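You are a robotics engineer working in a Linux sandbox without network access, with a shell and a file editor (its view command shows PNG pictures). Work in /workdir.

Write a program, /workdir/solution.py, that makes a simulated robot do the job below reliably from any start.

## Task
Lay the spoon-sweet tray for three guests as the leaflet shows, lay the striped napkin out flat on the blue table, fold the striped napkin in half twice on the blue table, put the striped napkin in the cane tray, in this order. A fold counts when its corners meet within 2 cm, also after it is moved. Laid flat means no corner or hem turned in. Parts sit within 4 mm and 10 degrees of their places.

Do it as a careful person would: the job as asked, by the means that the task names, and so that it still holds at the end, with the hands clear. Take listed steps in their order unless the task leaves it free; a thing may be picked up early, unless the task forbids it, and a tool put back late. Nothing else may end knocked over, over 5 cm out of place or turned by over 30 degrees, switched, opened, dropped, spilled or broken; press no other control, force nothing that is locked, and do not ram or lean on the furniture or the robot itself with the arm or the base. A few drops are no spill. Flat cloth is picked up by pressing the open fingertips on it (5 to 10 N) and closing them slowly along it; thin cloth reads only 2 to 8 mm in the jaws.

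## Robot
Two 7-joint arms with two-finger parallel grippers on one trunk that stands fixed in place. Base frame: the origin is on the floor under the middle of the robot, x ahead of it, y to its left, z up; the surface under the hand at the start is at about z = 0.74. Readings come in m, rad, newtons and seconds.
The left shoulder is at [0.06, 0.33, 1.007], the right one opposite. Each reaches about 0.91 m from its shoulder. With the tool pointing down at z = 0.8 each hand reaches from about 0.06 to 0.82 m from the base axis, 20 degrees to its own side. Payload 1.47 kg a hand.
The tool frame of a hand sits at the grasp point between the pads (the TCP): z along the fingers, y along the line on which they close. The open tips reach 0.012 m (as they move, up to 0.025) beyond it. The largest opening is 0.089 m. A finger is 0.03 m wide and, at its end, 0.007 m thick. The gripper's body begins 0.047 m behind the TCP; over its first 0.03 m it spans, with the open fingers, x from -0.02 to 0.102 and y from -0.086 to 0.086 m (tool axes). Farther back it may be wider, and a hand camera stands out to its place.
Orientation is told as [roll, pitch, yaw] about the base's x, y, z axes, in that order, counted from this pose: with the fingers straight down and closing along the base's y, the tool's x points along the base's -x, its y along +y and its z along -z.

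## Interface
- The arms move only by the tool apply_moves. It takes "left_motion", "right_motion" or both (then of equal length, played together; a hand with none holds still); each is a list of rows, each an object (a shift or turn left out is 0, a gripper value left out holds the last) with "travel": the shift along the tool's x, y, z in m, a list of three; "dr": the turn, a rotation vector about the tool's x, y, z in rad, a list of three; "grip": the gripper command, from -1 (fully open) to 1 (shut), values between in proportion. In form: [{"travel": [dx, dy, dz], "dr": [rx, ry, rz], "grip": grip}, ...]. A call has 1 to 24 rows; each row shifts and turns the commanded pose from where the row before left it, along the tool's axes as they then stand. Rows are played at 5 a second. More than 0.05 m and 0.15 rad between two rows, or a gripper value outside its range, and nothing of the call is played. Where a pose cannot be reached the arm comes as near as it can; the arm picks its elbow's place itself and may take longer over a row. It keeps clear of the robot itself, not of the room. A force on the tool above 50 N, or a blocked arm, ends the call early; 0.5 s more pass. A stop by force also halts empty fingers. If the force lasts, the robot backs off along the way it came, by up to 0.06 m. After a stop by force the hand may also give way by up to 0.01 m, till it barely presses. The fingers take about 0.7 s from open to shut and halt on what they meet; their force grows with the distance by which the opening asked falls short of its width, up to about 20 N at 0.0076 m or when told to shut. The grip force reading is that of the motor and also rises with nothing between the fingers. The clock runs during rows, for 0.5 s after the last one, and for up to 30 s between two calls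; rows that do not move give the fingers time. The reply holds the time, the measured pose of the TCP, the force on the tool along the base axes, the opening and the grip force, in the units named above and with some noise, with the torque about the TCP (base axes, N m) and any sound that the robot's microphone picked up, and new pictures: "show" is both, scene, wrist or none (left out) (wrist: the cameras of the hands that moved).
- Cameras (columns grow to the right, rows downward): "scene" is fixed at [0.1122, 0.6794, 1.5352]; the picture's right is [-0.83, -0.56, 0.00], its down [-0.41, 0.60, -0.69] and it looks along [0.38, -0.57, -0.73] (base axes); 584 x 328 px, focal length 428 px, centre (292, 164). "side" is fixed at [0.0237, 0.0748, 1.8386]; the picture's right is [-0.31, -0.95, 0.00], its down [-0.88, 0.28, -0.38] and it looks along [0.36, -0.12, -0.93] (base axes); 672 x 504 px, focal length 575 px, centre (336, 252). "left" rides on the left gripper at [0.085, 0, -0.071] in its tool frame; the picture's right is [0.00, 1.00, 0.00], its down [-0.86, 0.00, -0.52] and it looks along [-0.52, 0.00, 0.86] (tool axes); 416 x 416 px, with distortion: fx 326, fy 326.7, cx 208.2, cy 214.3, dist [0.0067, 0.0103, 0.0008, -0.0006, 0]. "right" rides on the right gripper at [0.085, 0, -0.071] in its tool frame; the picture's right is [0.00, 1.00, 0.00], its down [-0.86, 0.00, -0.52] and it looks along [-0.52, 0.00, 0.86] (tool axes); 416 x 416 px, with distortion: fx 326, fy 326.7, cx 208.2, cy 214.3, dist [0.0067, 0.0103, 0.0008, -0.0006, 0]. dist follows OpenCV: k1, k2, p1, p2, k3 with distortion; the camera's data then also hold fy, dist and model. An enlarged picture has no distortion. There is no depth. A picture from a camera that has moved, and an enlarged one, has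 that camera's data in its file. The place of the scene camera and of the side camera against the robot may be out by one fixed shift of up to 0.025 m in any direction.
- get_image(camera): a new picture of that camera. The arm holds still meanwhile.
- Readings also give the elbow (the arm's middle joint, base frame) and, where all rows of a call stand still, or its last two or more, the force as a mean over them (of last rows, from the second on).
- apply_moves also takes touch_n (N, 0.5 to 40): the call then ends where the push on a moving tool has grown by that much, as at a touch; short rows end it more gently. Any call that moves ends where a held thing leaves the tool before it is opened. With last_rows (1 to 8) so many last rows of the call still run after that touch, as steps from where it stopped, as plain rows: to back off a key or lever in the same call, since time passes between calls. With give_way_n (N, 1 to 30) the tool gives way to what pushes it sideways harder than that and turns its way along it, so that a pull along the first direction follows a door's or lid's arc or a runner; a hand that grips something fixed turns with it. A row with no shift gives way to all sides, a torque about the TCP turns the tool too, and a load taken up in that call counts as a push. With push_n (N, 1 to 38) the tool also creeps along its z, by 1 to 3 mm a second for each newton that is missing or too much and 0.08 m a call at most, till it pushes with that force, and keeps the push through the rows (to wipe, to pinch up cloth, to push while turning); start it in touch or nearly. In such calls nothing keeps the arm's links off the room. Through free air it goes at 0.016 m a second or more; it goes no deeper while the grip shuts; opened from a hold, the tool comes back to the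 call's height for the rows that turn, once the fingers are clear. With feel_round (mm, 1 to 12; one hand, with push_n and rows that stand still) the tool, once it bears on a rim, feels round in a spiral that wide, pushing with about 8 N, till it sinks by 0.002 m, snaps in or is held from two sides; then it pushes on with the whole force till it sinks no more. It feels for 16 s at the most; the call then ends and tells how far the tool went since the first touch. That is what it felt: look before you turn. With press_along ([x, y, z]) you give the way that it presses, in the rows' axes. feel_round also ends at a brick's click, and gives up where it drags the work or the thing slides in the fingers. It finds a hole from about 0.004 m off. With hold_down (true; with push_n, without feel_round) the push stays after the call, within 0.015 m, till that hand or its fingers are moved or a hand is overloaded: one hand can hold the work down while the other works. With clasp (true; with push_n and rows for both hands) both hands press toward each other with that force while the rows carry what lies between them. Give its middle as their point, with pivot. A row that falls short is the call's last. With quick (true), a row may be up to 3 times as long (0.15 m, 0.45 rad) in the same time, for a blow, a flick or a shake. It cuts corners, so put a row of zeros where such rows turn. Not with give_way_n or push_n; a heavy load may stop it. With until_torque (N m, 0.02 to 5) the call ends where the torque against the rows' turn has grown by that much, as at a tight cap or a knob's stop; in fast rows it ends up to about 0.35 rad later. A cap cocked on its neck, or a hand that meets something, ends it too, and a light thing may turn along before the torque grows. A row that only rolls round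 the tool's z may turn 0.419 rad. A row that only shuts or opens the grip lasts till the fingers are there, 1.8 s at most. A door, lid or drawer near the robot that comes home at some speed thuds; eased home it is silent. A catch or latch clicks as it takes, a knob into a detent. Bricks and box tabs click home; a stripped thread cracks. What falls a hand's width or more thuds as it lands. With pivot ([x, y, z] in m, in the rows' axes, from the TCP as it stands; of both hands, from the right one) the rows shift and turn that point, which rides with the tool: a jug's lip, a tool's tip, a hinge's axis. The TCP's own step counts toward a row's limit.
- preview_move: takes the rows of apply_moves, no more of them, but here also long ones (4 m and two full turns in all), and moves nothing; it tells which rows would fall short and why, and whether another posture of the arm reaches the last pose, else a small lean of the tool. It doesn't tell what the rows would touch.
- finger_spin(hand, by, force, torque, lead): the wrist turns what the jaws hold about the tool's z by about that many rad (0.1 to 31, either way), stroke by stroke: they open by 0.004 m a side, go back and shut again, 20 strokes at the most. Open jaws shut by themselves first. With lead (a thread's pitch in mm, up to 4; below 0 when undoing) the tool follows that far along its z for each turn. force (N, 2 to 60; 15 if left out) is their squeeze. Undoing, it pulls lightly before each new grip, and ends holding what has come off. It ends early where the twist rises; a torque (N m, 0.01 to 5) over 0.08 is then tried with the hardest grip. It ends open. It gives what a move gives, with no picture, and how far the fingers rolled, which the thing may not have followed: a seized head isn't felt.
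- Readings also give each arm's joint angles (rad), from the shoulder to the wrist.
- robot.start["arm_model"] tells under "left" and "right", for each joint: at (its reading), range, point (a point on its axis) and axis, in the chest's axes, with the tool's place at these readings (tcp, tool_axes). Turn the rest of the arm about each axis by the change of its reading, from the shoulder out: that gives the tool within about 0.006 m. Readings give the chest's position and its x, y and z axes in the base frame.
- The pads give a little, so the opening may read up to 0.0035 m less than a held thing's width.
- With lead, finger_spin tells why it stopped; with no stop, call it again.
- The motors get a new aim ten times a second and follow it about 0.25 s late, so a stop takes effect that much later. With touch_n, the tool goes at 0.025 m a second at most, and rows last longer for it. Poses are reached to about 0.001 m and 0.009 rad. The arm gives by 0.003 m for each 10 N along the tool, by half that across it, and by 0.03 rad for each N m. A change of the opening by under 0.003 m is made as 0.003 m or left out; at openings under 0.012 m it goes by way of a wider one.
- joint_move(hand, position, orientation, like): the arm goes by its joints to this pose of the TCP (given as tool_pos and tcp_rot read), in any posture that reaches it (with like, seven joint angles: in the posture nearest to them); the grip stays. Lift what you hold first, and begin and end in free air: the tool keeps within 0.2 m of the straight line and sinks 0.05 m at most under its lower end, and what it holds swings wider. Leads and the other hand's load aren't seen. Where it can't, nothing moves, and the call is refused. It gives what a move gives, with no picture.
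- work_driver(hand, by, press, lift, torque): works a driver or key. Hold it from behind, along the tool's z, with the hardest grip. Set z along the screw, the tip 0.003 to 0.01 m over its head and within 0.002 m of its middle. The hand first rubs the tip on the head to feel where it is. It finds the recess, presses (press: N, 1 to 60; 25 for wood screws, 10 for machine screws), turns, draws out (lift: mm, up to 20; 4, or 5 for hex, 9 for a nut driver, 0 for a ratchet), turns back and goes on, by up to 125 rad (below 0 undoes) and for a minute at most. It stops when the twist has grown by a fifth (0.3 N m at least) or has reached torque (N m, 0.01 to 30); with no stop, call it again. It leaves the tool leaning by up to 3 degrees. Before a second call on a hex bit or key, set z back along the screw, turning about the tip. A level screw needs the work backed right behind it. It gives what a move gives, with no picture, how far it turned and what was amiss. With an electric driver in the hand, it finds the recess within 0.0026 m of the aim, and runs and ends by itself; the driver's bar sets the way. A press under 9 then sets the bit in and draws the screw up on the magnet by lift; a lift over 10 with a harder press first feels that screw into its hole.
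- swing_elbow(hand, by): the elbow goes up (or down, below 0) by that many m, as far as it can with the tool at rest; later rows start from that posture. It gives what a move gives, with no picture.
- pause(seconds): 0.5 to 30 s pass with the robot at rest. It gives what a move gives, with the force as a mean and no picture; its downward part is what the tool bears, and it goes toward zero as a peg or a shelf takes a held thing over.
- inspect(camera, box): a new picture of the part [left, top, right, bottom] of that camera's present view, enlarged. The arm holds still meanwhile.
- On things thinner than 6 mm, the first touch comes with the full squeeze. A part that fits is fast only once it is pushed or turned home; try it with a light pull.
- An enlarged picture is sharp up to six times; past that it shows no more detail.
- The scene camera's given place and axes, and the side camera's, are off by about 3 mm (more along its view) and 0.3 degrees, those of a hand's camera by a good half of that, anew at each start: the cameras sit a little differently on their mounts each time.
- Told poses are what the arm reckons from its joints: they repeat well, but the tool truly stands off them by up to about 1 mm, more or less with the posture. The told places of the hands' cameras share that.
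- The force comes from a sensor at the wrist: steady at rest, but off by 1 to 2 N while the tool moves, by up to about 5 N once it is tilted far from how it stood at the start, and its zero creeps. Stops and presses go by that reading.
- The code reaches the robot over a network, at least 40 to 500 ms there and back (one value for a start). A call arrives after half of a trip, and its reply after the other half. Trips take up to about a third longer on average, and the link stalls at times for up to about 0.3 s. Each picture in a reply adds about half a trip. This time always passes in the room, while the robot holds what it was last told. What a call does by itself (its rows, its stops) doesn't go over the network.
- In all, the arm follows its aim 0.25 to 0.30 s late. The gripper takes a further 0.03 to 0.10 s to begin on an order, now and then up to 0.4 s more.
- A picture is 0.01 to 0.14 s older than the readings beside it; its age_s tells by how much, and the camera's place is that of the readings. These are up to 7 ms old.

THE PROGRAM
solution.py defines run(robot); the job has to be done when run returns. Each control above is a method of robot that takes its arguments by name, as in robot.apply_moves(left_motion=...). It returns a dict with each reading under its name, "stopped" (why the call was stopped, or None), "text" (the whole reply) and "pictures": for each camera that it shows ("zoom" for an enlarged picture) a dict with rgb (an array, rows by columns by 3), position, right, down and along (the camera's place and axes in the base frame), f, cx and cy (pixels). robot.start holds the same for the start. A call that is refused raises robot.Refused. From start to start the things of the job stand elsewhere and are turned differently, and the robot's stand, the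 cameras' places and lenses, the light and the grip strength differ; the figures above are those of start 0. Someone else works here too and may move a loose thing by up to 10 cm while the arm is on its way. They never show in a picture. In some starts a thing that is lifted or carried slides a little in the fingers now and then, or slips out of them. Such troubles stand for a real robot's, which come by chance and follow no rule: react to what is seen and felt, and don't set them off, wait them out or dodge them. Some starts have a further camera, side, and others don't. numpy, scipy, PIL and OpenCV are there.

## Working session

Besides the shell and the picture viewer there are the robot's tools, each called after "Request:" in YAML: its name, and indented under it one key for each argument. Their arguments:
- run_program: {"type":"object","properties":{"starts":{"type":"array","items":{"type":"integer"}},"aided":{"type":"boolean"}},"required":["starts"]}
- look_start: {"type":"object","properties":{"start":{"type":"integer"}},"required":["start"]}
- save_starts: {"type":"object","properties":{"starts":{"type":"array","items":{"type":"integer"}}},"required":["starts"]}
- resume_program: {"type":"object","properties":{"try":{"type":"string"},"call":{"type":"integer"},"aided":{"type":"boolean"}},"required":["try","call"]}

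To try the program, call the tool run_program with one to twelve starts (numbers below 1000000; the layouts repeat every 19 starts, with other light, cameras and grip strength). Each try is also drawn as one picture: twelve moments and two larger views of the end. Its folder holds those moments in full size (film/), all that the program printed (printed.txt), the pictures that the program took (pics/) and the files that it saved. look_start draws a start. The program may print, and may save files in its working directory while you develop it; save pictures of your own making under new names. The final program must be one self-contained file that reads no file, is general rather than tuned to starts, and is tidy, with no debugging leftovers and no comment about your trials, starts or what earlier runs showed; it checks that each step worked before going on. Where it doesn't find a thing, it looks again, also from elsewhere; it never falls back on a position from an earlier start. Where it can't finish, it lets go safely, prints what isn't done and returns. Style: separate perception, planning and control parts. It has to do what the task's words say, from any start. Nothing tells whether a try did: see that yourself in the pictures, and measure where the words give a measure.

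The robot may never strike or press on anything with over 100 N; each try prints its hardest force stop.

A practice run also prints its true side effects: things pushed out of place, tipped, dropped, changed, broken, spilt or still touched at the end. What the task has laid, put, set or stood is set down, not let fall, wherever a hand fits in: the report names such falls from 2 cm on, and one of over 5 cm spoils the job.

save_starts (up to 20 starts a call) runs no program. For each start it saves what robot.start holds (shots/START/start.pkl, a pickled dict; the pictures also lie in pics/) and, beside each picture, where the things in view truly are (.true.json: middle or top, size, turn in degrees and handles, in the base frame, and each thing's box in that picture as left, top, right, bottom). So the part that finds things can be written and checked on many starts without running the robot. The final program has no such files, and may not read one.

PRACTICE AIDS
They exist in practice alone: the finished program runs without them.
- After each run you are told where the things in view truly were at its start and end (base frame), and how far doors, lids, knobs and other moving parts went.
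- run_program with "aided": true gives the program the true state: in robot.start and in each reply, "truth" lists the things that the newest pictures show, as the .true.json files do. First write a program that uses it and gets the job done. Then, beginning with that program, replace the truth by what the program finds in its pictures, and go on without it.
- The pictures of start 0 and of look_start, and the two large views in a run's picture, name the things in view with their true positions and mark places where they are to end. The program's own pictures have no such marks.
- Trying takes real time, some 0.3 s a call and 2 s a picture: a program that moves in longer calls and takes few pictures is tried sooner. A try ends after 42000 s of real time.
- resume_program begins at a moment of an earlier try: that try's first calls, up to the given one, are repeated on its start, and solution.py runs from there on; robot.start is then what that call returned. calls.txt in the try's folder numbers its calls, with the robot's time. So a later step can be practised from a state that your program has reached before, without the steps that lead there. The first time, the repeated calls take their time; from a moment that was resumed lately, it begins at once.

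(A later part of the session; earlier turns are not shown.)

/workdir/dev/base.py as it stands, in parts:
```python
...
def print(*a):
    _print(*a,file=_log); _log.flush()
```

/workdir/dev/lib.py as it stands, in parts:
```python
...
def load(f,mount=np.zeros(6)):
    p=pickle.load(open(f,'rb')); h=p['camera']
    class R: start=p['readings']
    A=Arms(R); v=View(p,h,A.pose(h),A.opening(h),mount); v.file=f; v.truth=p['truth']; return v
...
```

View /workdir/v/b.png

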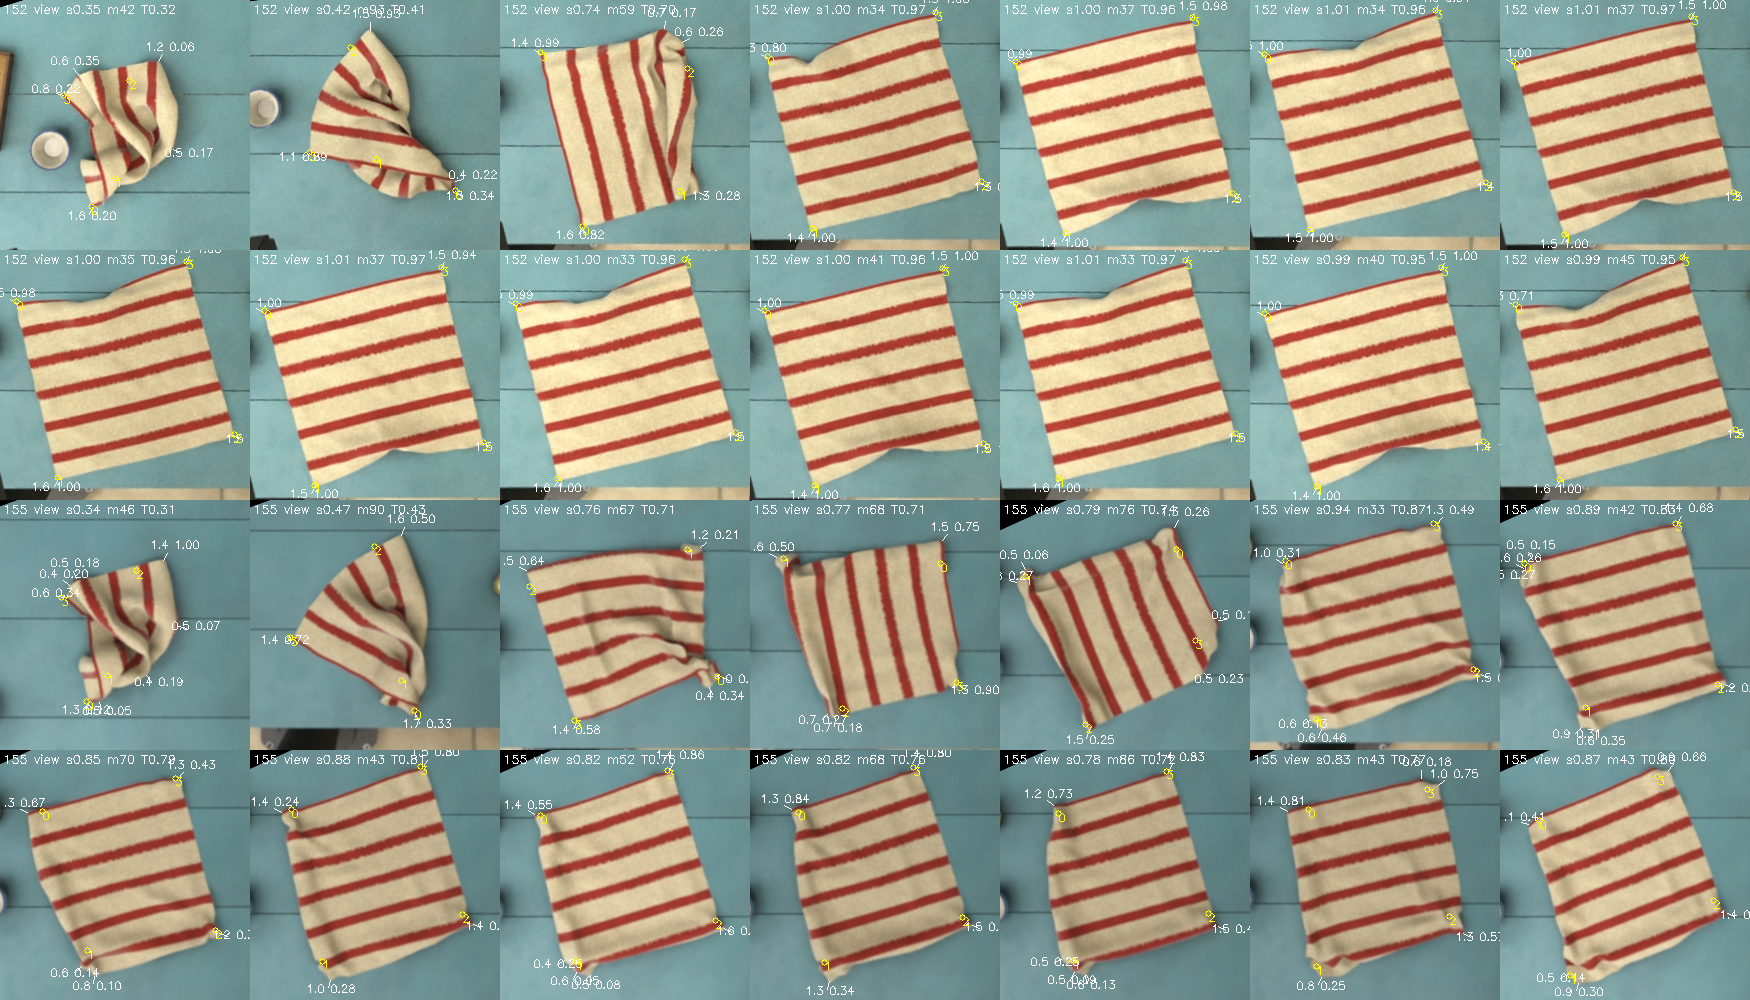

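View /workdir/v/a.png

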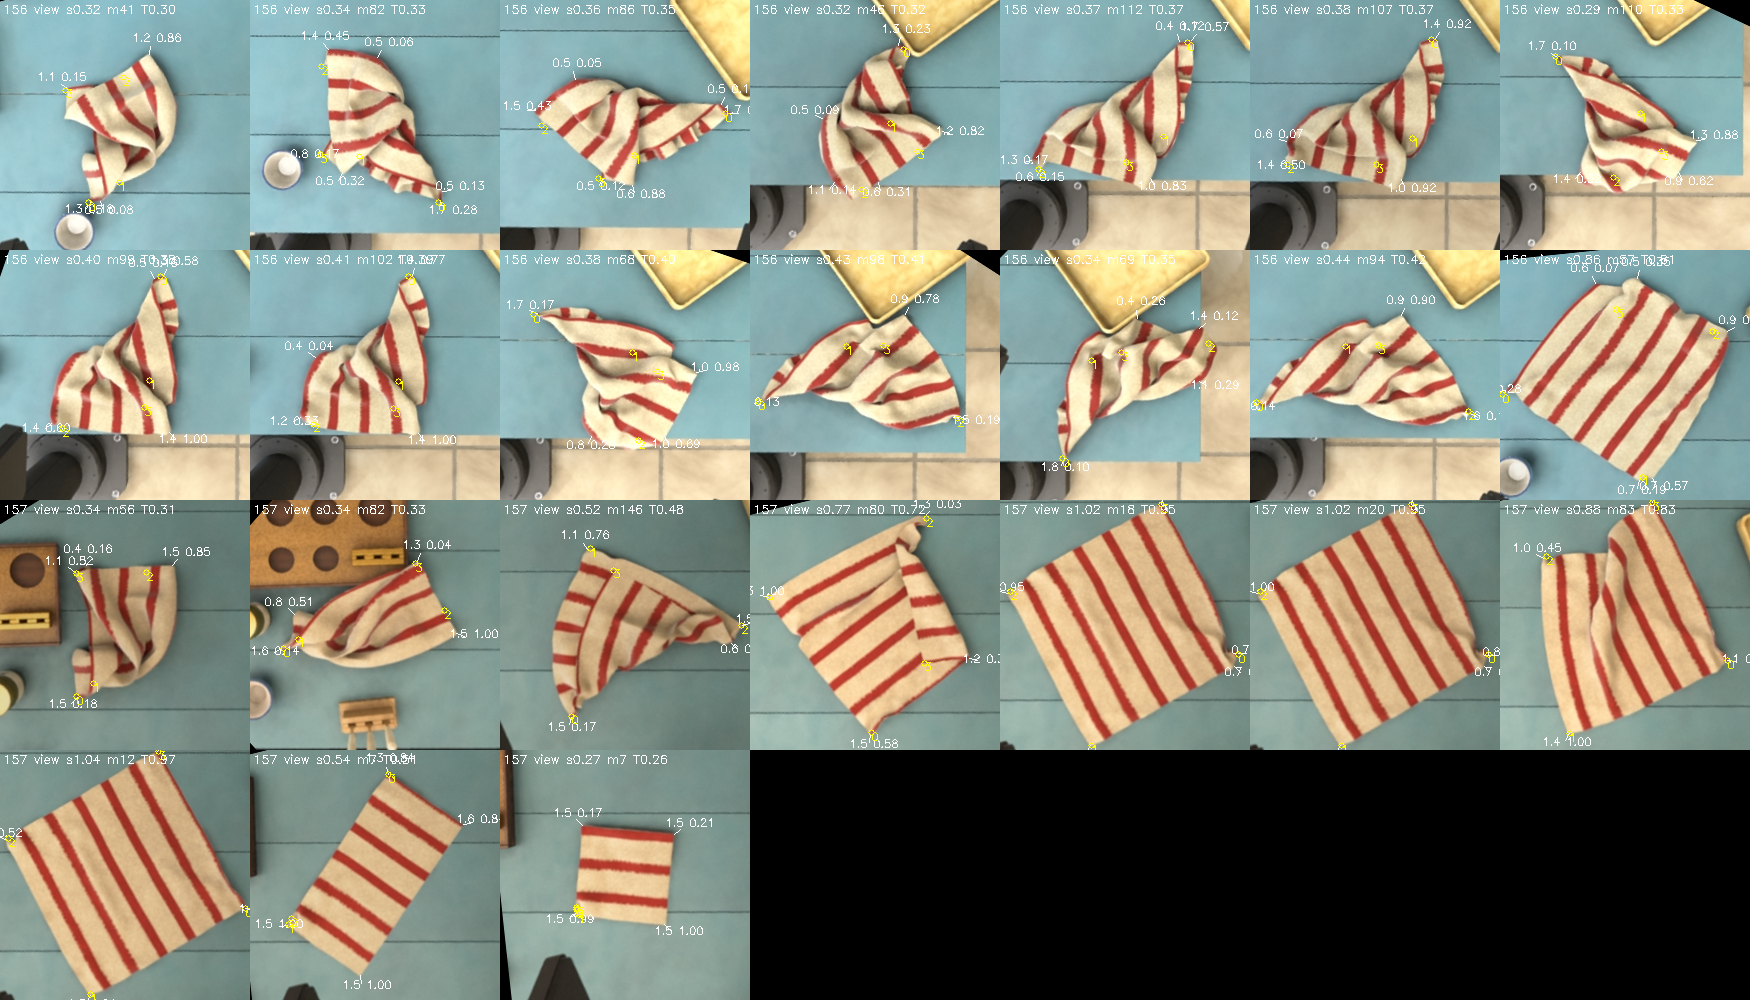

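```bash
cd /workdir && cat dev/build.py dev/t6.py; grep -n "#20[5-9]\|#210" runs/026_start157/log.txt | cut -c1-260; grep -n "blocked\|force\|lost\|held" runs/026_start157/log.txt | cut -c1-300 | head; grep -A1 -B0 "TRACE short" runs/026_start157/log.txt | head -0; grep -B1 "TRACE short" runs/026_start15[27]/log.txt | grep "#" | cut -c1-330 | head -24
```

```text
import sys,glob,re
args=sys.argv[1:]
src=''.join(open(f).read() for f in sorted(glob.glob('/workdir/dev/p[0-9]*.py'),key=lambda f:f.replace('_','0')))
if 'final' in args:
    src=re.sub(r'(?m)^\s*note\(.*\)\n','',src)
else:
    for a in args: src+='\n'+open(a).read()
    src+=open('/workdir/dev/debug.py').read()
open('/workdir/solution.py','w').write(src)
compile(src,'solution.py','exec')
import sys,time; sys.path.insert(0,'/workdir/dev')
from t5 import *
Line.__repr__ = lambda s: 'Line(%.3f %.3f y%.2f s%.3f h%.3f t%.1f)' % (*s.middle, s.yaw, s.span, s.height, s.tilt)
class Sq:
    def __init__(s,site,half):
        s.grid=Grid.around(site.xy,0.3,0.001); s.mask=(np.abs(site.inward(s.grid.xy))<half).all(-1); s.centre=site.xy; s.red=s.mask*0.0
        s.outline=s.grid.xy[s.mask&~ndimage.binary_erosion(s.mask)]
for k in ('covers','box','corners','tips','corner_likeness','misshape'): setattr(Sq,k,getattr(Cloth,k))
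L=pickle.load(open('/workdir/dev/layouts.pk','rb'))
def scene(n):
    S=Scene(); o=L[n]
    def th(k,kind): t=o[k]; return Thing(kind,np.array((t.get('centre') or t.get('top'))[:2]),np.radians(t['yaw']))
    S.table=th('blue table',Kind('table',np.array(o['blue table']['size'][:2])/2,0,0)); S.tray=th('serving tray',TRAY); S.basket=th('cane tray',BASKET); S.block=th('fork block',BLOCK)
    S.leaflet=th('leaflet',LEAFLET); S.leaflet.yaw=wrap(S.leaflet.yaw+(np.pi/2 if o['leaflet']['size'][0]>0.3 else 0),np.pi)
    S.seated=[(k,p) for k in (JAR,GLASS,DISH) for p in POCKETS[k.name]]; S.forks_in_block=[]; S.forks_in_rack=list(SLOTS); return S
if __name__=='__main__':
  for n in range(19):
    S=scene(n); others=[t for t in S.solids() if t is not S.basket]; site=plan_site(S.table,others); sh=plan_shift(S.basket,site,S.table,others); S.basket.xy=S.basket.xy+sh
    c=Sq(site,(.135,.135)); T=c.tips(); out=[]; t0=time.time()
    for l,r in []:
        y=wrap(Line.between(l.xy,r.xy).yaw-site.yaw)
        if dist(l.xy,r.xy)<0.3 and abs(y)<2.1:
            m=site.inward((l.xy+r.xy)/2); out.append('%s%+d:%.0f'%('far' if m[0]>.1 else 'near' if m[0]<-.1 else 'L' if m[1]>0 else 'R',round(y),1000*plan_spreading(c,l,r,site,S.solids()).margin))
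    t1=time.time(); f1=plan_fold(c,site,S.table,S.solids(),0.7); c2=Sq(Thing(NAPKIN,f1.down[-1].middle+np.sign(f1.down[-1].tilt)*0.0455*heading(f1.down[-1].yaw),f1.down[-1].yaw),(.0675,.135)); f2=plan_fold(c2,site,S.table,S.solids(),0.7)
    room=min(min(t.gap(c.outline).min() for t in others),-S.table.gap(c.outline).max()); print(n,site.xy,'r%.0f'%(room*1000),'%.2f'%site.yaw,'sh %.2f gap %.3f'%(np.linalg.norm(sh),site.gap(S.basket.corners()).min()),*sorted(out),'| f1 %.0f y%.1f>%.1f t%.1f'%(f1.margin*1000,wrap(f1.up[0].yaw-site.yaw),wrap(f1.down[-1].yaw-site.yaw),f1.down[-1].tilt),'f2 %.0f y%.1f>%.1f t%.1f'%(f2.margin*1000,wrap(f2.up[0].yaw-site.yaw),wrap(f2.down[-1].yaw-site.yaw),f2.down[-1].tilt),'%.1f %.1f'%(t1-t0,time.time()-t1))
267:  #205 t561/1354 trace<fold L P(0.4627 -0.0944 h0.0259 y4.62 l-0.49,0.05) F[0.6,0.4,0.0] w0.0035 g25 R P(0.4505 -0.2202 h0.0266 y1.47 l-0.49,0.05) F[-0.9,0.1,1.3] w0.0025 g26
268:  #206 t562/1359 set_opening<fold L P(0.4626 -0.0950 h0.0253 y4.62 l-0.49,0.05) F[0.5,0.1,1.6] w0.0140 g0 R P(0.4502 -0.2201 h0.0271 y1.47 l-0.49,0.05) F[-2.0,0.4,2.6] w0.0135 g0
269:  #207 t564/1362 fold L P(0.4864 -0.0967 h0.1286 y4.62 l-0.49,0.05) F[0.4,0.6,-1.1] w0.0140 g0 R P(0.4744 -0.2228 h0.1302 y1.46 l-0.49,0.05) F[-1.0,0.1,0.6] w0.0140 g0
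270:  #208 t569/1365 travel<park<take_turn L P(0.2478 0.6199 h0.3579 y4.10 l-0.00,-0.00) F[0.2,-0.9,-0.4] w0.0140 g0
271:  #209 t574/1368 travel<view<fold R P(0.4381 -0.2422 h0.3617 y3.37 l0.33,0.08) F[0.3,-0.5,-0.5] w0.0887 g0
272:  #210 pic right look<view<fold [[0.334,-0.075,0.742],[0.326,-0.078,0.745],[0.333,-0.077,0.751],[0.337,-0.076,0.741]] 0.26
72:  #57 t145/403 trace<tug<spread R P(0.3420 0.1940 h0.0353 y5.10 l0.01,0.01) F[-0.2,-0.3,1.0] w0.0025 g26 stopped in row 11 (right hand): the force on the tool passed its limit at 5
186:  #144 t370/889 trace<lay_out<spread L P(0.4910 -0.1027 h0.0534 y3.69 l0.00,-0.00) F[0.4,0.1,0.0] w0.0045 g0 R P(0.5181 -0.3064 h0.1451 y3.66 l0.00,0.00) F[-0.3,-0.1,0.0] w0.0020 g26 left hand out of reach, approa..(row 1: joint 1 at its end (1 is at the shoulder); short by 0.029 m and 0.0 rad) 
187:TRACE lost
runs/026_start152/log.txt-  #71 t190/484 trace<lay_out<spread L P(0.2052 -0.2577 h0.2596 y1.91 l-0.00,-0.00) F[0.0,0.2,-0.2] w0.0019 g7 R P(0.2556 -0.4362 h0.2616 y1.87 l-0.00,-0.00) F[-0.2,-0.1,-0.4] w0.0024 g5 left hand out of reach, approa..ow 16 (row 16: the arm would meet the other arm; short by 0.008 m and 0.035 rad)
runs/026_start152/log.txt-  #72 t191/489 trace<lay_out<spread L P(0.1942 -0.2648 h0.2643 y1.84 l-0.00,-0.00) F[0.0,0.1,0.0] w0.0019 g6 R P(0.2320 -0.4495 h0.2657 y1.80 l-0.00,0.00) F[-0.2,-0.4,-0.2] w0.0024 g5 left hand out of reach, approa..: row 5 (row 5: the arm would meet the other arm; short by 0.01 m and 0.052 rad)
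runs/026_start152/log.txt-  #73 t192/492 trace<lay_out<spread L P(0.1913 -0.2663 h0.2645 y1.84 l-0.00,-0.00) F[-0.1,0.3,0.1] w0.0019 g6 R P(0.2321 -0.4499 h0.2666 y1.80 l-0.01,0.00) F[-0.1,-0.3,-0.2] w0.0024 g4 left hand out of reach, approa.. row 1 (row 1: the arm would meet the other arm; short by 0.008 m and 0.035 rad)
runs/026_start152/log.txt-  #76 t196/501 trace<lay_out<spread L P(0.1882 -0.2616 h0.2648 y1.82 l-0.00,0.01) F[0.3,0.3,0.0] w0.0019 g6 R P(0.2340 -0.4589 h0.2662 y1.80 l0.00,0.00) F[0.0,-0.3,0.0] w0.0024 g5 left hand out of reach, approa.. row 1 (row 1: the arm would meet the other arm; short by 0.005 m and 0.017 rad)
runs/026_start152/log.txt-  #93 t235/556 trace<lay_out<spread L P(0.1810 -0.2287 h0.2490 y2.27 l-0.01,-0.00) F[0.3,0.2,-0.1] w0.0019 g28 R P(0.3258 -0.4379 h0.2540 y2.19 l-0.00,0.00) F[-0.2,-0.7,0.1] w0.0019 g28 left hand out of reach, approa..row 14 (row 14: the arm would meet the other arm; short by 0.006 m and 0.07 rad)
runs/026_start152/log.txt-  #94 t237/559 trace<lay_out<spread L P(0.1790 -0.2302 h0.2588 y2.15 l0.00,0.00) F[0.2,0.0,0.0] w0.0019 g28 R P(0.3001 -0.4521 h0.2607 y2.08 l0.00,0.00) F[0.0,-0.4,0.0] w0.0019 g28 left hand out of reach, approa..: row 2 (row 2: the arm would meet the other arm; short by 0.002 m and 0.07 rad)
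runs/026_start152/log.txt-  #95 t237/562 trace<lay_out<spread L P(0.1783 -0.2304 h0.2596 y2.10 l0.00,0.00) F[0.3,0.2,-0.2] w0.0019 g28 R P(0.2794 -0.4632 h0.2624 y2.00 l0.00,-0.00) F[0.0,-0.7,0.5] w0.0019 g28 left hand out of reach, approa.. row 1 (row 1: the arm would meet the other arm; short by 0.002 m and 0.052 rad)
runs/026_start152/log.txt-  #218 t734/1644 trace<lay_out<spread L P(0.1786 -0.2298 h0.2612 y1.83 l0.00,0.00) F[0.5,0.3,0.0] w0.0019 g8 R P(0.2402 -0.4884 h0.2631 y1.83 l-0.00,0.00) F[-0.6,0.1,-0.9] w0.0024 g3 left hand out of reach, approa.. row 13 (row 13: the arm would meet the other arm; short by 0.005 m and 0.0 rad)
runs/026_start152/log.txt-  #261 t915/2033 trace<lay_out<spread L P(0.1769 -0.2303 h0.2623 y1.82 l-0.00,0.00) F[0.5,-0.1,-0.2] w0.0024 g4 R P(0.2398 -0.4868 h0.2626 y1.82 l-0.00,-0.01) F[-0.3,-0.2,-0.3] w0.0024 g6 left hand out of reach, approa.. row 13 (row 13: the arm would meet the other arm; short by 0.003 m and 0.0 rad)
runs/026_start152/log.txt-  #304 t1094/2459 trace<lay_out<spread L P(0.1780 -0.2322 h0.2615 y1.83 l-0.01,0.00) F[0.5,-0.8,0.3] w0.0019 g8 R P(0.2404 -0.4885 h0.2634 y1.83 l-0.01,0.00) F[-0.6,-0.4,-0.2] w0.0019 g28 left hand out of reach, approa.. row 13 (row 13: the arm would meet the other arm; short by 0.003 m and 0.0 rad)
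runs/026_start157/log.txt-  #139 t365/875 trace<lay_out<spread L P(0.5071 -0.0980 h0.0264 y3.67 l0.01,-0.01) F[-0.1,0.5,5.9] w0.0092 g17 R P(0.5932 -0.2654 h0.0463 y3.67 l0.00,0.00) F[-0.1,0.0,0.1] w0.0020 g25 left hand out of reach, approa..(row 1: joint 1 at its end (1 is at the shoulder); short by 0.025 m and 0.0 rad)
runs/026_start157/log.txt-  #140 t366/878 trace<lay_out<spread L P(0.5036 -0.0977 h0.0304 y3.68 l0.00,0.00) F[0.4,-0.2,-0.3] w0.0092 g17 R P(0.5843 -0.2706 h0.0692 y3.67 l0.00,0.00) F[0.1,0.2,0.2] w0.0020 g25 left hand out of reach, approa..(row 1: joint 1 at its end (1 is at the shoulder); short by 0.021 m and 0.0 rad)
runs/026_start157/log.txt-  #141 t367/881 trace<lay_out<spread L P(0.5010 -0.0993 h0.0401 y3.68 l0.00,0.00) F[0.0,-0.6,-0.1] w0.0092 g17 R P(0.5717 -0.2772 h0.0901 y3.67 l0.00,0.00) F[0.0,0.2,0.1] w0.0020 g26 left hand out of reach, approa..(row 1: joint 1 at its end (1 is at the shoulder); short by 0.022 m and 0.0 rad)
runs/026_start157/log.txt-  #142 t368/884 trace<lay_out<spread L P(0.4976 -0.1020 h0.0476 y3.68 l0.00,-0.00) F[1.4,-3.1,0.9] w0.0095 g17 R P(0.5540 -0.2839 h0.1117 y3.67 l0.00,0.01) F[-1.3,2.6,-1.1] w0.0020 g26 left hand out of reach, approa..(row 1: joint 1 at its end (1 is at the shoulder); short by 0.029 m and 0.0 rad)
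runs/026_start157/log.txt-  #143 t369/887 trace<lay_out<spread L P(0.4936 -0.1058 h0.0544 y3.68 l0.01,-0.02) F[1.8,-7.8,3.1] w0.0095 g17 R P(0.5358 -0.2903 h0.1288 y3.67 l-0.01,0.01) F[-0.9,7.9,-3.3] w0.0020 g26 left hand out of reach, approa..(row 1: joint 1 at its end (1 is at the shoulder); short by 0.029 m and 0.0 rad)
runs/026_start157/log.txt-  #147 t372/895 trace<lay_out<spread L P(0.4826 -0.1057 h0.0638 y3.70 l0.00,-0.00) F[0.0,-0.2,-0.1] w0.0045 g0 R P(0.4996 -0.3186 h0.1596 y3.66 l0.00,0.00) F[-0.1,0.0,0.0] w0.0020 g26 left hand out of reach, approa..row 1: joint 1 at its end (1 is at the shoulder); short by 0.02 m and 0.017 rad)
runs/026_start157/log.txt-  #187 t511/1231 trace<fold L P(0.3045 -0.1329 h0.0594 y2.58 l0.32,0.53) F[0.8,-1.0,0.0] w0.0020 g26 R P(0.5096 -0.2748 h0.0508 y2.58 l0.37,0.60) F[0.1,-1.8,-0.8] w0.0020 g26 left hand out of reach, approa.. row 2 (row 2: the arm would meet the other arm; short by 0.015 m and 0.087 rad)
runs/026_start157/log.txt-  #188 t512/1235 trace<fold L P(0.3042 -0.1326 h0.0589 y2.58 l0.33,0.53) F[0.0,-1.1,-0.3] w0.0020 g26 R P(0.5120 -0.2744 h0.0536 y2.59 l0.36,0.60) F[0.1,-1.1,-0.3] w0.0020 g25 left hand out of reach, approa..: row 1 (row 1: the arm would meet the other arm; short by 0.013 m and 0.07 rad)
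runs/026_start157/log.txt-  #189 t512/1238 trace<fold L P(0.3043 -0.1325 h0.0589 y2.58 l0.33,0.53) F[0.3,-1.1,-0.3] w0.0020 g26 R P(0.5064 -0.2850 h0.0491 y2.59 l0.36,0.60) F[0.0,-1.1,-0.2] w0.0020 g26 left hand out of reach, approa.. row 1 (row 1: the arm would meet the other arm; short by 0.017 m and 0.017 rad)
runs/026_start157/log.txt-  #190 t513/1241 trace<fold L P(0.3037 -0.1336 h0.0579 y2.58 l0.33,0.53) F[0.1,-1.3,-0.7] w0.0020 g26 R P(0.5012 -0.2912 h0.0420 y2.59 l0.37,0.59) F[0.1,-1.2,-0.1] w0.0020 g26 left hand out of reach, approa.. row 1 (row 1: the arm would meet the other arm; short by 0.018 m and 0.017 rad)
```

```bash
cd /workdir && cat dev/lib.py | head -40; python3 - <<'E'
import pickle,glob,numpy as np
s=pickle.load(open(sorted(glob.glob('shots/*/start.pkl'))[0],'rb'))
m=s['arm_model']
for h in ('left','right'):
    print(h,{k:v for k,v in m[h].items() if k!='joints'} if isinstance(m[h],dict) else m[h])
    for j in m[h]['joints']: print('  ',j)
E
sed -n 165,182p runs/026_start157/log.txt | cut -c1-250
```

```text
import glob,pickle,sys,os
_src=''.join(open(f).read() for f in sorted(glob.glob('/workdir/dev/p[0-9]*.py'),key=lambda f:f.replace('_','0')))
def note(*a): print(*a)
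exec(compile(_src,'src','exec'))
np.set_printoptions(precision=4,suppress=True,linewidth=200)
def load(f,mount=np.zeros(6)):
    p=pickle.load(open(f,'rb')); h=p['camera']
    class R: start=p['readings']
    A=Arms(R); v=View(p,h,A.pose(h),A.opening(h),mount); v.file=f; v.truth=p['truth']; return v
def views(d,mount=np.zeros(6)): return [load(f,mount) for f in sorted(glob.glob(f'/workdir/runs/{d}/c*.pkl'))]
def known(V,name):
    o={}
    for v in V:
        for t in v.truth or []:
            if t['name']==name and 'centre' in t: o[tuple(t['centre'])]=t
    return list(o.values())
def montage(T,cols,out='/workdir/v/a.png'):
    T=list(T)
    while len(T)%cols: T.append(T[0]*0)
    cv2.imwrite(out,np.vstack([np.hstack(T[i:i+cols]) for i in range(0,len(T),cols)])[...,::-1])
def plane(v,o,a,b,ha,hb,res,step=0.01,grid=0.3):
    S,T=np.meshgrid(np.arange(-ha,ha,res),np.arange(hb,-hb,-res))
    uv=v.project(np.array(o)+S[...,None]*np.array(a)+T[...,None]*np.array(b)).astype(np.float32)
    im=cv2.remap(v.picture['rgb'],uv,None,cv2.INTER_CUBIC); ov=im.copy()
    for k in range(-40,41):
        u=int(round((k*step+ha)/res)); w=int(round((hb-k*step)/res)); col=(255,0,0) if k==0 else (255,255,0) if k%5==0 else (255,255,255)
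        cv2.line(ov,(u,0),(u,5000),col,1); cv2.line(ov,(0,w),(5000,w),col,1)
    return cv2.addWeighted(im,1-grid,ov,grid,0)
def overlay(v,things,scale=1.0,label=''):
    im=v.picture['rgb'].copy(); im[v.clear==0]=(im[v.clear==0]*0.6+(0,0,60)).astype(np.uint8); im=cv2.resize(im,None,fx=scale,fy=scale,interpolation=cv2.INTER_CUBIC if scale>=1 else cv2.INTER_AREA)
    for t in things:
        (pts,nrm,h,rays),n=sight_edges(v,t,0.002); r=misfit(v,(pts,nrm,h,rays),t)
        for e in t.kind.edges:
            P=t.outward(e.points); N=e.normals@turn2(t.yaw).T; H=t.lift+e.height
            for u in v.project(lifted(P,H)): cv2.circle(im,tuple(((u+0.5)*scale).astype(int).tolist()),1,(255,0,0),-1)
        for u,a in zip(v.project(lifted(t.outward(pts),h+t.lift)),r): cv2.circle(im,tuple(((u+0.5)*scale).astype(int).tolist()),1,(0,255,0) if abs(a)<1.5 else (255,255,0),-1)
    cv2.putText(im,v.file.split('/')[-1][:-4]+' '+label,(4,14),0,0.45,(255,255,0),1)
    return im
def refreshes(d,pat='*'):
    out=[]
left {'at': [0.93427, -0.43825, -0.30212, 2.11499, -0.12776, 1.4488, -2.46632], 'range': [[-3.05433, 3.05433], [-2.02458, 2.05949], [-3.05433, 3.05433], [-0.05236, 3.15905], [-3.05433, 3.05433], [-1.65806, 3.10669], [-3.05433, 3.05433]], 'point': [[0.06, 0.33, 0.0], [0.06, 0.33, 0.0], [-0.0139, 0.43, 0.2653], [0.0256, 0.4028, 0.2866], [0.3046, 0.1922, 0.321], [0.3046, 0.1922, 0.321], [0.3639, 0.1448, 0.224]], 'axis': [[0.0, 0.0, -1.0], [0.8042, 0.5944, 0.0], [0.2522, -0.3413, -0.9055], [0.6076, 0.7842, -0.1263], [-0.7749, 0.6201, 0.1222], [0.6248, 0.7808, 0.0001], [0.0003, -0.0004, 1.0]], 'slides': [False, False, False, False, False, False, False], 'tcp': [0.3638, 0.1448, 0.0742], 'tool_axes': [[-1.0, -0.0004, 0.0003], [-0.0004, 1.0, 0.0004], [-0.0003, 0.0004, -1.0]]}
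SNAP view 130 share 1.01 mis [20, 128, 133] T 0.95 [262, 264, 265, 256, 359, 381] z [1 1 6 1]
EDGE Tip(0.491 -0.062 t1.4 l1.00) Tip(0.626 -0.293 t1.4 l0.83) 2.977 0.0116
  #131 t351/853 travel<pinch_up<lay_out R P(0.6109 -0.2749 h0.0757 y3.67 l0.00,0.00) F[-0.1,0.2,0.1] w0.0380 g0
  #132 t356/856 travel<pinch_up<lay_out L P(0.4966 -0.0847 h0.0757 y3.67 l-0.00,0.00) F[0.2,0.0,-0.4] w0.0385 g0
  #133 pic right look<pinch_up<lay_out [[0.399,-0.41,0.741],[0.261,-0.187,0.741],[0.494,-0.064,0.746],[0.627,-0.293,0.741]] 0.95
  #134 t358/857 pinch_up<lay_out<spread L P(0.4980 -0.0843 h0.0363 y3.67 l0.00,0.00) F[0.1,-0.2,-0.2] w0.0385 g0 R P(0.6102 -0.2777 h0.0366 y3.67 l0.00,0.00) F[0.0,0.1,0.1] w0.0380 g0
  #135 t359/860 work_jaws<pinch_up<lay_out L P(0.4983 -0.0840 h0.0259 y3.67 l0.00,-0.00) F[0.4,0.0,0.8] w0.0385 g1 touch
  #136 t361/863 work_jaws<pinch_up<lay_out R P(0.6102 -0.2766 h0.0261 y3.67 l0.00,0.00) F[0.1,0.0,0.8] w0.0380 g1 touch
  #137 t363/868 work_jaws<pinch_up<lay_out L P(0.5067 -0.0978 h0.0265 y3.67 l-0.00,-0.00) F[-0.9,1.0,5.9] w0.0092 g17 R P(0.6028 -0.2627 h0.0262 y3.67 l0.01,0.00) F[0.9,-1.0,4.4] w0.0027 g0 left hand out of reach, approa..(row 7: joint 1 at its end (
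  #138 t364/873 set_opening<pinch_up<lay_out R P(0.6027 -0.2624 h0.0260 y3.67 l0.01,0.00) F[-0.5,-0.1,6.3] w0.0020 g26
PINCH {'right': 0.002, 'left': 0.0092} 0.0116
  #139 t365/875 trace<lay_out<spread L P(0.5071 -0.0980 h0.0264 y3.67 l0.01,-0.01) F[-0.1,0.5,5.9] w0.0092 g17 R P(0.5932 -0.2654 h0.0463 y3.67 l0.00,0.00) F[-0.1,0.0,0.1] w0.0020 g25 left hand out of reach, approa..(row 1: joint 1 at its end (1 is a
TRACE short
  #140 t366/878 trace<lay_out<spread L P(0.5036 -0.0977 h0.0304 y3.68 l0.00,0.00) F[0.4,-0.2,-0.3] w0.0092 g17 R P(0.5843 -0.2706 h0.0692 y3.67 l0.00,0.00) F[0.1,0.2,0.2] w0.0020 g25 left hand out of reach, approa..(row 1: joint 1 at its end (1 is at
TRACE short
  #141 t367/881 trace<lay_out<spread L P(0.5010 -0.0993 h0.0401 y3.68 l0.00,0.00) F[0.0,-0.6,-0.1] w0.0092 g17 R P(0.5717 -0.2772 h0.0901 y3.67 l0.00,0.00) F[0.0,0.2,0.1] w0.0020 g26 left hand out of reach, approa..(row 1: joint 1 at its end (1 is at
TRACE short
  #142 t368/884 trace<lay_out<spread L P(0.4976 -0.1020 h0.0476 y3.68 l0.00,-0.00) F[1.4,-3.1,0.9] w0.0095 g17 R P(0.5540 -0.2839 h0.1117 y3.67 l0.00,0.01) F[-1.3,2.6,-1.1] w0.0020 g26 left hand out of reach, approa..(row 1: joint 1 at its end (1 is Traceback (most recent call last):
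  File "<stdin>", line 6, in <module>
KeyError: 'joints'
```

```bash
cd /workdir && python3 - <<'E'
import pickle,glob,numpy as np
for d in ('026_start157','026_start152','026_start155','026_start151'):
  print(d)
  for f in sorted(glob.glob(f'runs/{d}/c*.pkl'))[9::3]:
    p=pickle.load(open(f,'rb')); r=p['readings']
    print(f[-8:-4],p['chain'][1:2],*[(h[0],np.round(r[h+'_tool_pos'][:2],2).tolist(),np.round(r[h+'_joint angles'],1).tolist()) for h in ('left','right')])
E
grep -n "preview" -r dev/*.py dev/old 2>/dev/null | head -5; grep -rn "preview" runs/*/calls.txt | head -3
```

```text
026_start157
c024 ['survey'] ('l', [0.25, 0.62], [-0.3, -0.5, -0.5, 2.1, -0.3, 1.5, 0.2]) ('r', [0.37, -0.18], [0.0, -0.8, 0.3, 2.4, 0.3, 1.2, -0.2])
c031 ['calibrate'] ('l', [0.25, 0.62], [-0.3, -0.5, -0.5, 2.1, -0.3, 1.5, 0.2]) ('r', [0.37, -0.38], [-0.3, -0.4, 0.1, 2.8, 0.1, 0.7, -0.1])
c037 ['find_basket'] ('l', [0.25, 0.62], [-0.3, -0.5, -0.5, 2.1, -0.3, 1.5, 0.2]) ('r', [0.34, -0.37], [-0.4, -1.0, 0.2, 2.9, 0.3, 0.9, -0.2])
c050 ['pinch_up'] ('l', [0.25, 0.62], [-0.3, -0.5, -0.5, 2.1, -0.3, 1.5, 0.2]) ('r', [0.37, -0.02], [0.4, 0.2, 0.4, 2.3, -0.1, 0.6, -1.5])
c073 ['lay_out'] ('l', [0.58, -0.05], [0.5, 0.6, 0.2, 1.1, -0.1, 1.4, 1.2]) ('r', [0.68, -0.23], [0.1, 0.5, 0.1, 1.2, -0.0, 1.4, -0.3])
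c093 ['lay_out'] ('l', [0.25, -0.23], [1.4, 0.4, -0.2, 1.3, 0.1, 1.5, 1.7]) ('r', [0.35, -0.41], [-0.1, -0.6, -0.1, 2.4, -0.1, 1.4, -0.7])
c114 ['lay_out'] ('l', [0.58, -0.05], [1.1, 0.7, -0.8, 1.1, 0.5, 1.4, 0.9]) ('r', [0.68, -0.23], [-0.1, 0.5, 0.4, 1.2, -0.2, 1.4, -0.2])
c130 ['view'] ('l', [0.25, 0.62], [1.0, -1.4, -0.7, 1.9, -1.0, 2.3, 1.1]) ('r', [0.43, -0.24], [-0.2, -0.6, 0.3, 2.3, 0.3, 1.1, -0.2])
c155 ['view'] ('l', [0.25, 0.62], [1.3, -1.6, -0.5, 1.9, -1.1, 2.6, 1.3]) ('r', [0.44, -0.24], [-0.2, -0.6, 0.3, 2.3, 0.3, 1.1, -0.2])
c178 ['view'] ('l', [0.25, 0.62], [0.6, -1.0, -0.8, 2.0, -0.7, 1.9, 0.8]) ('r', [0.44, -0.24], [-0.2, -0.6, 0.3, 2.3, 0.3, 1.1, -0.2])
c198 ['pinch_up'] ('l', [0.47, -0.11], [1.0, 0.6, -0.2, 1.6, 0.1, 0.9, 1.7]) ('r', [0.4, -0.22], [-2.3, 0.1, 2.6, 2.7, -0.1, 0.6, 2.6])
026_start152
c024 ['survey'] ('l', [0.25, 0.62], [-0.4, -0.5, -0.5, 2.1, -0.2, 1.5, 0.2]) ('r', [0.37, -0.18], [0.4, -0.7, 0.1, 2.4, 0.1, 1.1, -0.0])
c031 ['calibrate'] ('l', [0.25, 0.62], [-0.4, -0.5, -0.5, 2.1, -0.2, 1.5, 0.2]) ('r', [0.46, -0.45], [-0.2, 0.0, -0.1, 2.4, -0.0, 0.7, 0.0])
c037 ['find_basket'] ('l', [0.25, 0.62], [-0.4, -0.5, -0.5, 2.1, -0.2, 1.5, 0.2]) ('r', [0.44, -0.44], [-0.4, -0.5, 0.1, 2.6, 0.1, 0.7, -0.1])
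c050 ['pinch_up'] ('l', [0.25, 0.62], [-0.4, -0.5, -0.5, 2.1, -0.2, 1.5, 0.2]) ('r', [0.38, -0.16], [-0.1, -0.1, 0.6, 2.6, 0.1, 0.6, 0.8])
c075 ['lay_out'] ('l', [0.19, -0.26], [0.8, 0.6, 0.9, 1.3, -0.4, 1.4, 0.3]) ('r', [0.23, -0.46], [-0.5, -1.0, -0.1, 2.6, -0.1, 1.4, 0.8])
c097 ['lay_out'] ('l', [0.18, -0.24], [-1.0, -0.6, 2.1, 1.4, 0.5, 1.4, -0.3]) ('r', [0.24, -0.48], [-0.3, -0.9, -0.3, 2.6, -0.2, 1.4, 0.9])
c115 ['lay_out'] ('l', [0.58, -0.13], [-1.9, -1.0, 1.9, 1.0, 0.9, 1.4, -0.9]) ('r', [0.65, -0.38], [-0.1, 0.4, 0.1, 1.4, -0.0, 1.3, 1.2])
c136 ['lay_out'] ('l', [0.18, -0.24], [-1.1, -0.5, 2.2, 1.5, 0.4, 1.4, -0.2]) ('r', [0.24, -0.48], [-0.3, -0.9, -0.3, 2.6, -0.2, 1.4, 0.9])
c157 ['lay_out'] ('l', [0.58, -0.13], [-1.9, -0.9, 2.0, 1.0, 0.9, 1.4, -0.9]) ('r', [0.65, -0.38], [-0.1, 0.4, 0.1, 1.4, -0.0, 1.3, 1.3])
c178 ['lay_out'] ('l', [0.18, -0.24], [-1.1, -0.5, 2.2, 1.5, 0.4, 1.4, -0.2]) ('r', [0.24, -0.48], [-0.3, -0.9, -0.3, 2.6, -0.2, 1.4, 0.9])
c199 ['lay_out'] ('l', [0.58, -0.13], [-1.9, -0.9, 2.0, 1.0, 0.9, 1.4, -0.9]) ('r', [0.65, -0.38], [-0.1, 0.4, 0.1, 1.4, -0.0, 1.3, 1.2])
c221 ['lay_out'] ('l', [0.18, -0.24], [-1.1, -0.5, 2.2, 1.4, 0.4, 1.4, -0.2]) ('r', [0.24, -0.48], [-0.3, -0.9, -0.3, 2.6, -0.2, 1.4, 0.9])
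c242 ['lay_out'] ('l', [0.58, -0.13], [-1.9, -0.9, 2.0, 1.0, 0.9, 1.4, -0.9]) ('r', [0.65, -0.38], [-0.1, 0.4, 0.1, 1.4, -0.0, 1.3, 1.2])
c264 ['lay_out'] ('l', [0.18, -0.24], [-1.1, -0.5, 2.2, 1.4, 0.4, 1.4, -0.2]) ('r', [0.24, -0.48], [-0.3, -0.9, -0.3, 2.6, -0.2, 1.4, 0.9])
c285 ['lay_out'] ('l', [0.58, -0.13], [-1.9, -0.9, 2.0, 1.0, 0.9, 1.4, -0.9]) ('r', [0.65, -0.38], [-0.1, 0.4, 0.1, 1.4, -0.0, 1.3, 1.2])
c307 ['lay_out'] ('l', [0.18, -0.24], [-1.1, -0.5, 2.2, 1.4, 0.4, 1.4, -0.2]) ('r', [0.24, -0.48], [-0.3, -0.9, -0.3, 2.6, -0.2, 1.4, 0.8])
c325 ['lay_out'] ('l', [0.58, -0.13], [-1.9, -0.9, 2.0, 1.0, 0.9, 1.4, -0.9]) ('r', [0.65, -0.38], [-0.1, 0.4, 0.1, 1.4, -0.0, 1.3, 1.2])
026_start155
c024 ['survey'] ('l', [0.25, 0.62], [-0.3, -0.5, -0.5, 2.1, -0.3, 1.5, 0.2]) ('r', [0.37, -0.18], [0.1, -0.8, 0.2, 2.4, 0.2, 1.2, -0.2])
c032 ['survey'] ('l', [0.6, 0.16], [0.1, -0.1, 0.2, 2.0, 0.0, 0.7, -0.0]) ('r', [0.25, -0.62], [-0.5, -0.5, -0.4, 2.1, -0.2, 1.5, 0.1])
c038 ['survey'] ('l', [0.38, 0.56], [-0.4, -0.7, -0.2, 2.5, -0.2, 0.8, 0.2]) ('r', [0.25, -0.62], [-0.5, -0.5, -0.4, 2.1, -0.2, 1.5, 0.1])
c045 ['survey'] ('l', [0.25, 0.62], [-0.5, -0.5, -0.4, 2.1, -0.2, 1.5, 0.1]) ('r', [0.6, -0.15], [0.1, -0.1, 0.2, 2.0, 0.0, 0.7, -0.0])
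c052 ['calibrate'] ('l', [0.25, 0.62], [-0.5, -0.5, -0.4, 2.1, -0.2, 1.5, 0.1]) ('r', [0.52, -0.41], [-0.3, 0.1, 0.1, 2.2, -0.0, 0.8, 1.6])
c058 ['calibrate'] ('l', [0.25, 0.62], [-0.5, -0.5, -0.4, 2.1, -0.2, 1.5, 0.1]) ('r', [0.52, -0.41], [-0.5, -0.0, 0.3, 2.0, 0.0, 1.1, -1.6])
c071 ['view'] ('l', [0.25, 0.62], [-0.5, -0.5, -0.4, 2.1, -0.2, 1.5, 0.1]) ('r', [0.56, -0.15], [-0.6, -0.1, 0.9, 1.9, 0.1, 1.0, -0.1])
c086 ['pinch_up'] ('l', [0.41, -0.09], [0.4, 0.5, 0.6, 1.9, -0.4, 0.8, 0.6]) ('r', [0.32, -0.24], [-0.5, -0.6, 1.0, 2.9, 0.7, 0.8, 0.4])
c107 ['pinch_up'] ('l', [0.53, -0.01], [0.8, 0.5, -0.2, 1.8, 0.1, 0.8, -0.7]) ('r', [0.35, -0.07], [-0.8, -0.9, 1.6, 2.5, 1.1, 1.1, 1.2])
c128 ['pinch_up'] ('l', [0.56, -0.04], [1.2, 0.8, -0.7, 1.5, 0.6, 1.0, 0.4]) ('r', [0.59, -0.24], [-2.1, -0.7, 2.1, 1.9, 0.7, 1.0, -0.4])
c149 ['pinch_up'] ('l', [0.56, 0.01], [2.9, -1.0, -2.0, 1.6, -0.9, 1.2, -0.0]) ('r', [0.37, -0.08], [-1.0, -0.9, 1.6, 2.4, 1.1, 1.1, 1.0])
c167 ['pinch_up'] ('l', [0.55, -0.02], [2.9, -1.3, -1.7, 1.6, -1.3, 1.5, 1.5]) ('r', [0.6, -0.21], [-2.1, -0.8, 2.1, 1.8, 0.8, 1.0, -0.5])
c186 ['pinch_up'] ('l', [0.35, -0.09], [1.8, 0.5, -0.9, 2.0, 0.6, 0.8, 0.9]) ('r', [0.4, -0.27], [-1.1, -0.4, 1.3, 2.6, 0.6, 0.7, -0.6])
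c205 ['pinch_up'] ('l', [0.57, -0.01], [2.9, -1.1, -1.9, 1.5, -1.1, 1.3, 1.4]) ('r', [0.61, -0.19], [-2.1, -0.8, 2.2, 1.7, 0.8, 1.0, -0.4])
c226 ['pinch_up'] ('l', [0.58, -0.02], [3.0, -1.1, -2.1, 1.4, -0.9, 1.2, 1.4]) ('r', [0.64, -0.2], [-2.2, -0.8, 2.2, 1.6, 0.7, 1.1, -0.5])
c247 ['pinch_up'] ('l', [0.59, -0.03], [3.1, -1.1, -2.1, 1.4, -0.9, 1.2, 1.4]) ('r', [0.64, -0.19], [-2.2, -0.8, 2.3, 1.7, 0.7, 1.0, -0.5])
c270 ['pinch_up'] ('l', [0.59, -0.04], [3.1, -1.1, -2.0, 1.3, -1.0, 1.3, 1.4]) ('r', [0.63, -0.18], [-0.4, 0.8, 0.8, 1.6, -0.6, 1.0, 0.3])
c294 ['pinch_up'] ('l', [0.35, -0.08], [3.0, -0.7, -2.0, 2.1, -0.8, 0.9, 1.8]) ('r', [0.4, -0.25], [-0.9, -0.3, 1.2, 2.7, 0.4, 0.6, -0.4])
c313 ['pinch_up'] ('l', [0.57, -0.03], [2.9, -1.5, -1.5, 1.4, -1.6, 1.7, 1.4]) ('r', [0.6, -0.21], [-2.2, -0.6, 2.3, 1.9, 0.6, 0.9, -0.4])
c332 ['pinch_up'] ('l', [0.34, -0.08], [1.7, 0.4, -0.7, 2.1, 0.4, 0.8, 1.1]) ('r', [0.42, -0.27], [-1.5, 0.4, 1.7, 2.6, -0.6, 0.7, 0.2])
026_start151
c025 ['survey'] ('l', [0.25, 0.62], [-0.7, -0.5, -0.2, 2.1, -0.1, 1.5, 0.1]) ('r', [0.37, -0.18], [0.3, -0.7, 0.1, 2.4, 0.1, 1.2, -0.1])
c032 ['calibrate'] ('l', [0.25, 0.62], [-0.7, -0.5, -0.2, 2.1, -0.1, 1.5, 0.1]) ('r', [0.58, -0.52], [-0.4, 0.4, 0.1, 1.8, -0.0, 0.9, 0.0])
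c038 ['find_basket'] ('l', [0.25, 0.62], [-0.7, -0.5, -0.2, 2.1, -0.1, 1.5, 0.1]) ('r', [0.56, -0.51], [-0.6, -0.0, 0.2, 2.2, 0.0, 0.7, -0.0])
c051 ['pinch_up'] ('l', [0.25, 0.62], [-0.7, -0.5, -0.2, 2.1, -0.1, 1.5, 0.1]) ('r', [0.5, -0.15], [-0.2, 0.3, 0.6, 2.2, -0.2, 0.7, 1.3])
c073 ['lay_out'] ('l', [0.25, -0.32], [0.9, 0.7, 0.7, 1.1, -0.4, 1.3, 0.5]) ('r', [0.37, -0.51], [-0.7, -0.4, 0.1, 2.3, 0.0, 1.2, 0.4])
c095 ['lay_out'] ('l', [0.58, -0.07], [0.2, 0.8, 0.9, 1.1, -0.6, 1.4, -0.0]) ('r', [0.73, -0.29], [-0.1, 0.7, 0.3, 1.0, -0.2, 1.4, 1.1])
c118 ['lay_out'] ('l', [0.58, -0.07], [0.5, 0.6, 0.2, 1.1, -0.1, 1.3, -0.3]) ('r', [0.73, -0.29], [-0.0, 0.6, 0.1, 1.1, -0.1, 1.3, -2.1])
c140 ['lay_out'] ('l', [0.24, -0.31], [1.2, 0.6, 0.1, 1.1, -0.1, 1.3, 0.4]) ('r', [0.38, -0.52], [-0.8, -0.3, 0.2, 2.3, 0.1, 1.2, 0.4])
c167 ['view'] ('l', [0.25, 0.62], [0.6, -1.0, -0.8, 2.0, -0.7, 1.9, 0.7]) ('r', [0.47, -0.3], [-2.4, 0.6, 2.7, 2.2, -0.3, 1.1, 0.3])
runs/009_start22/calls.txt:23:23 51.0 s preview_move
runs/009_start22/calls.txt:24:24 51.1 s preview_move
```

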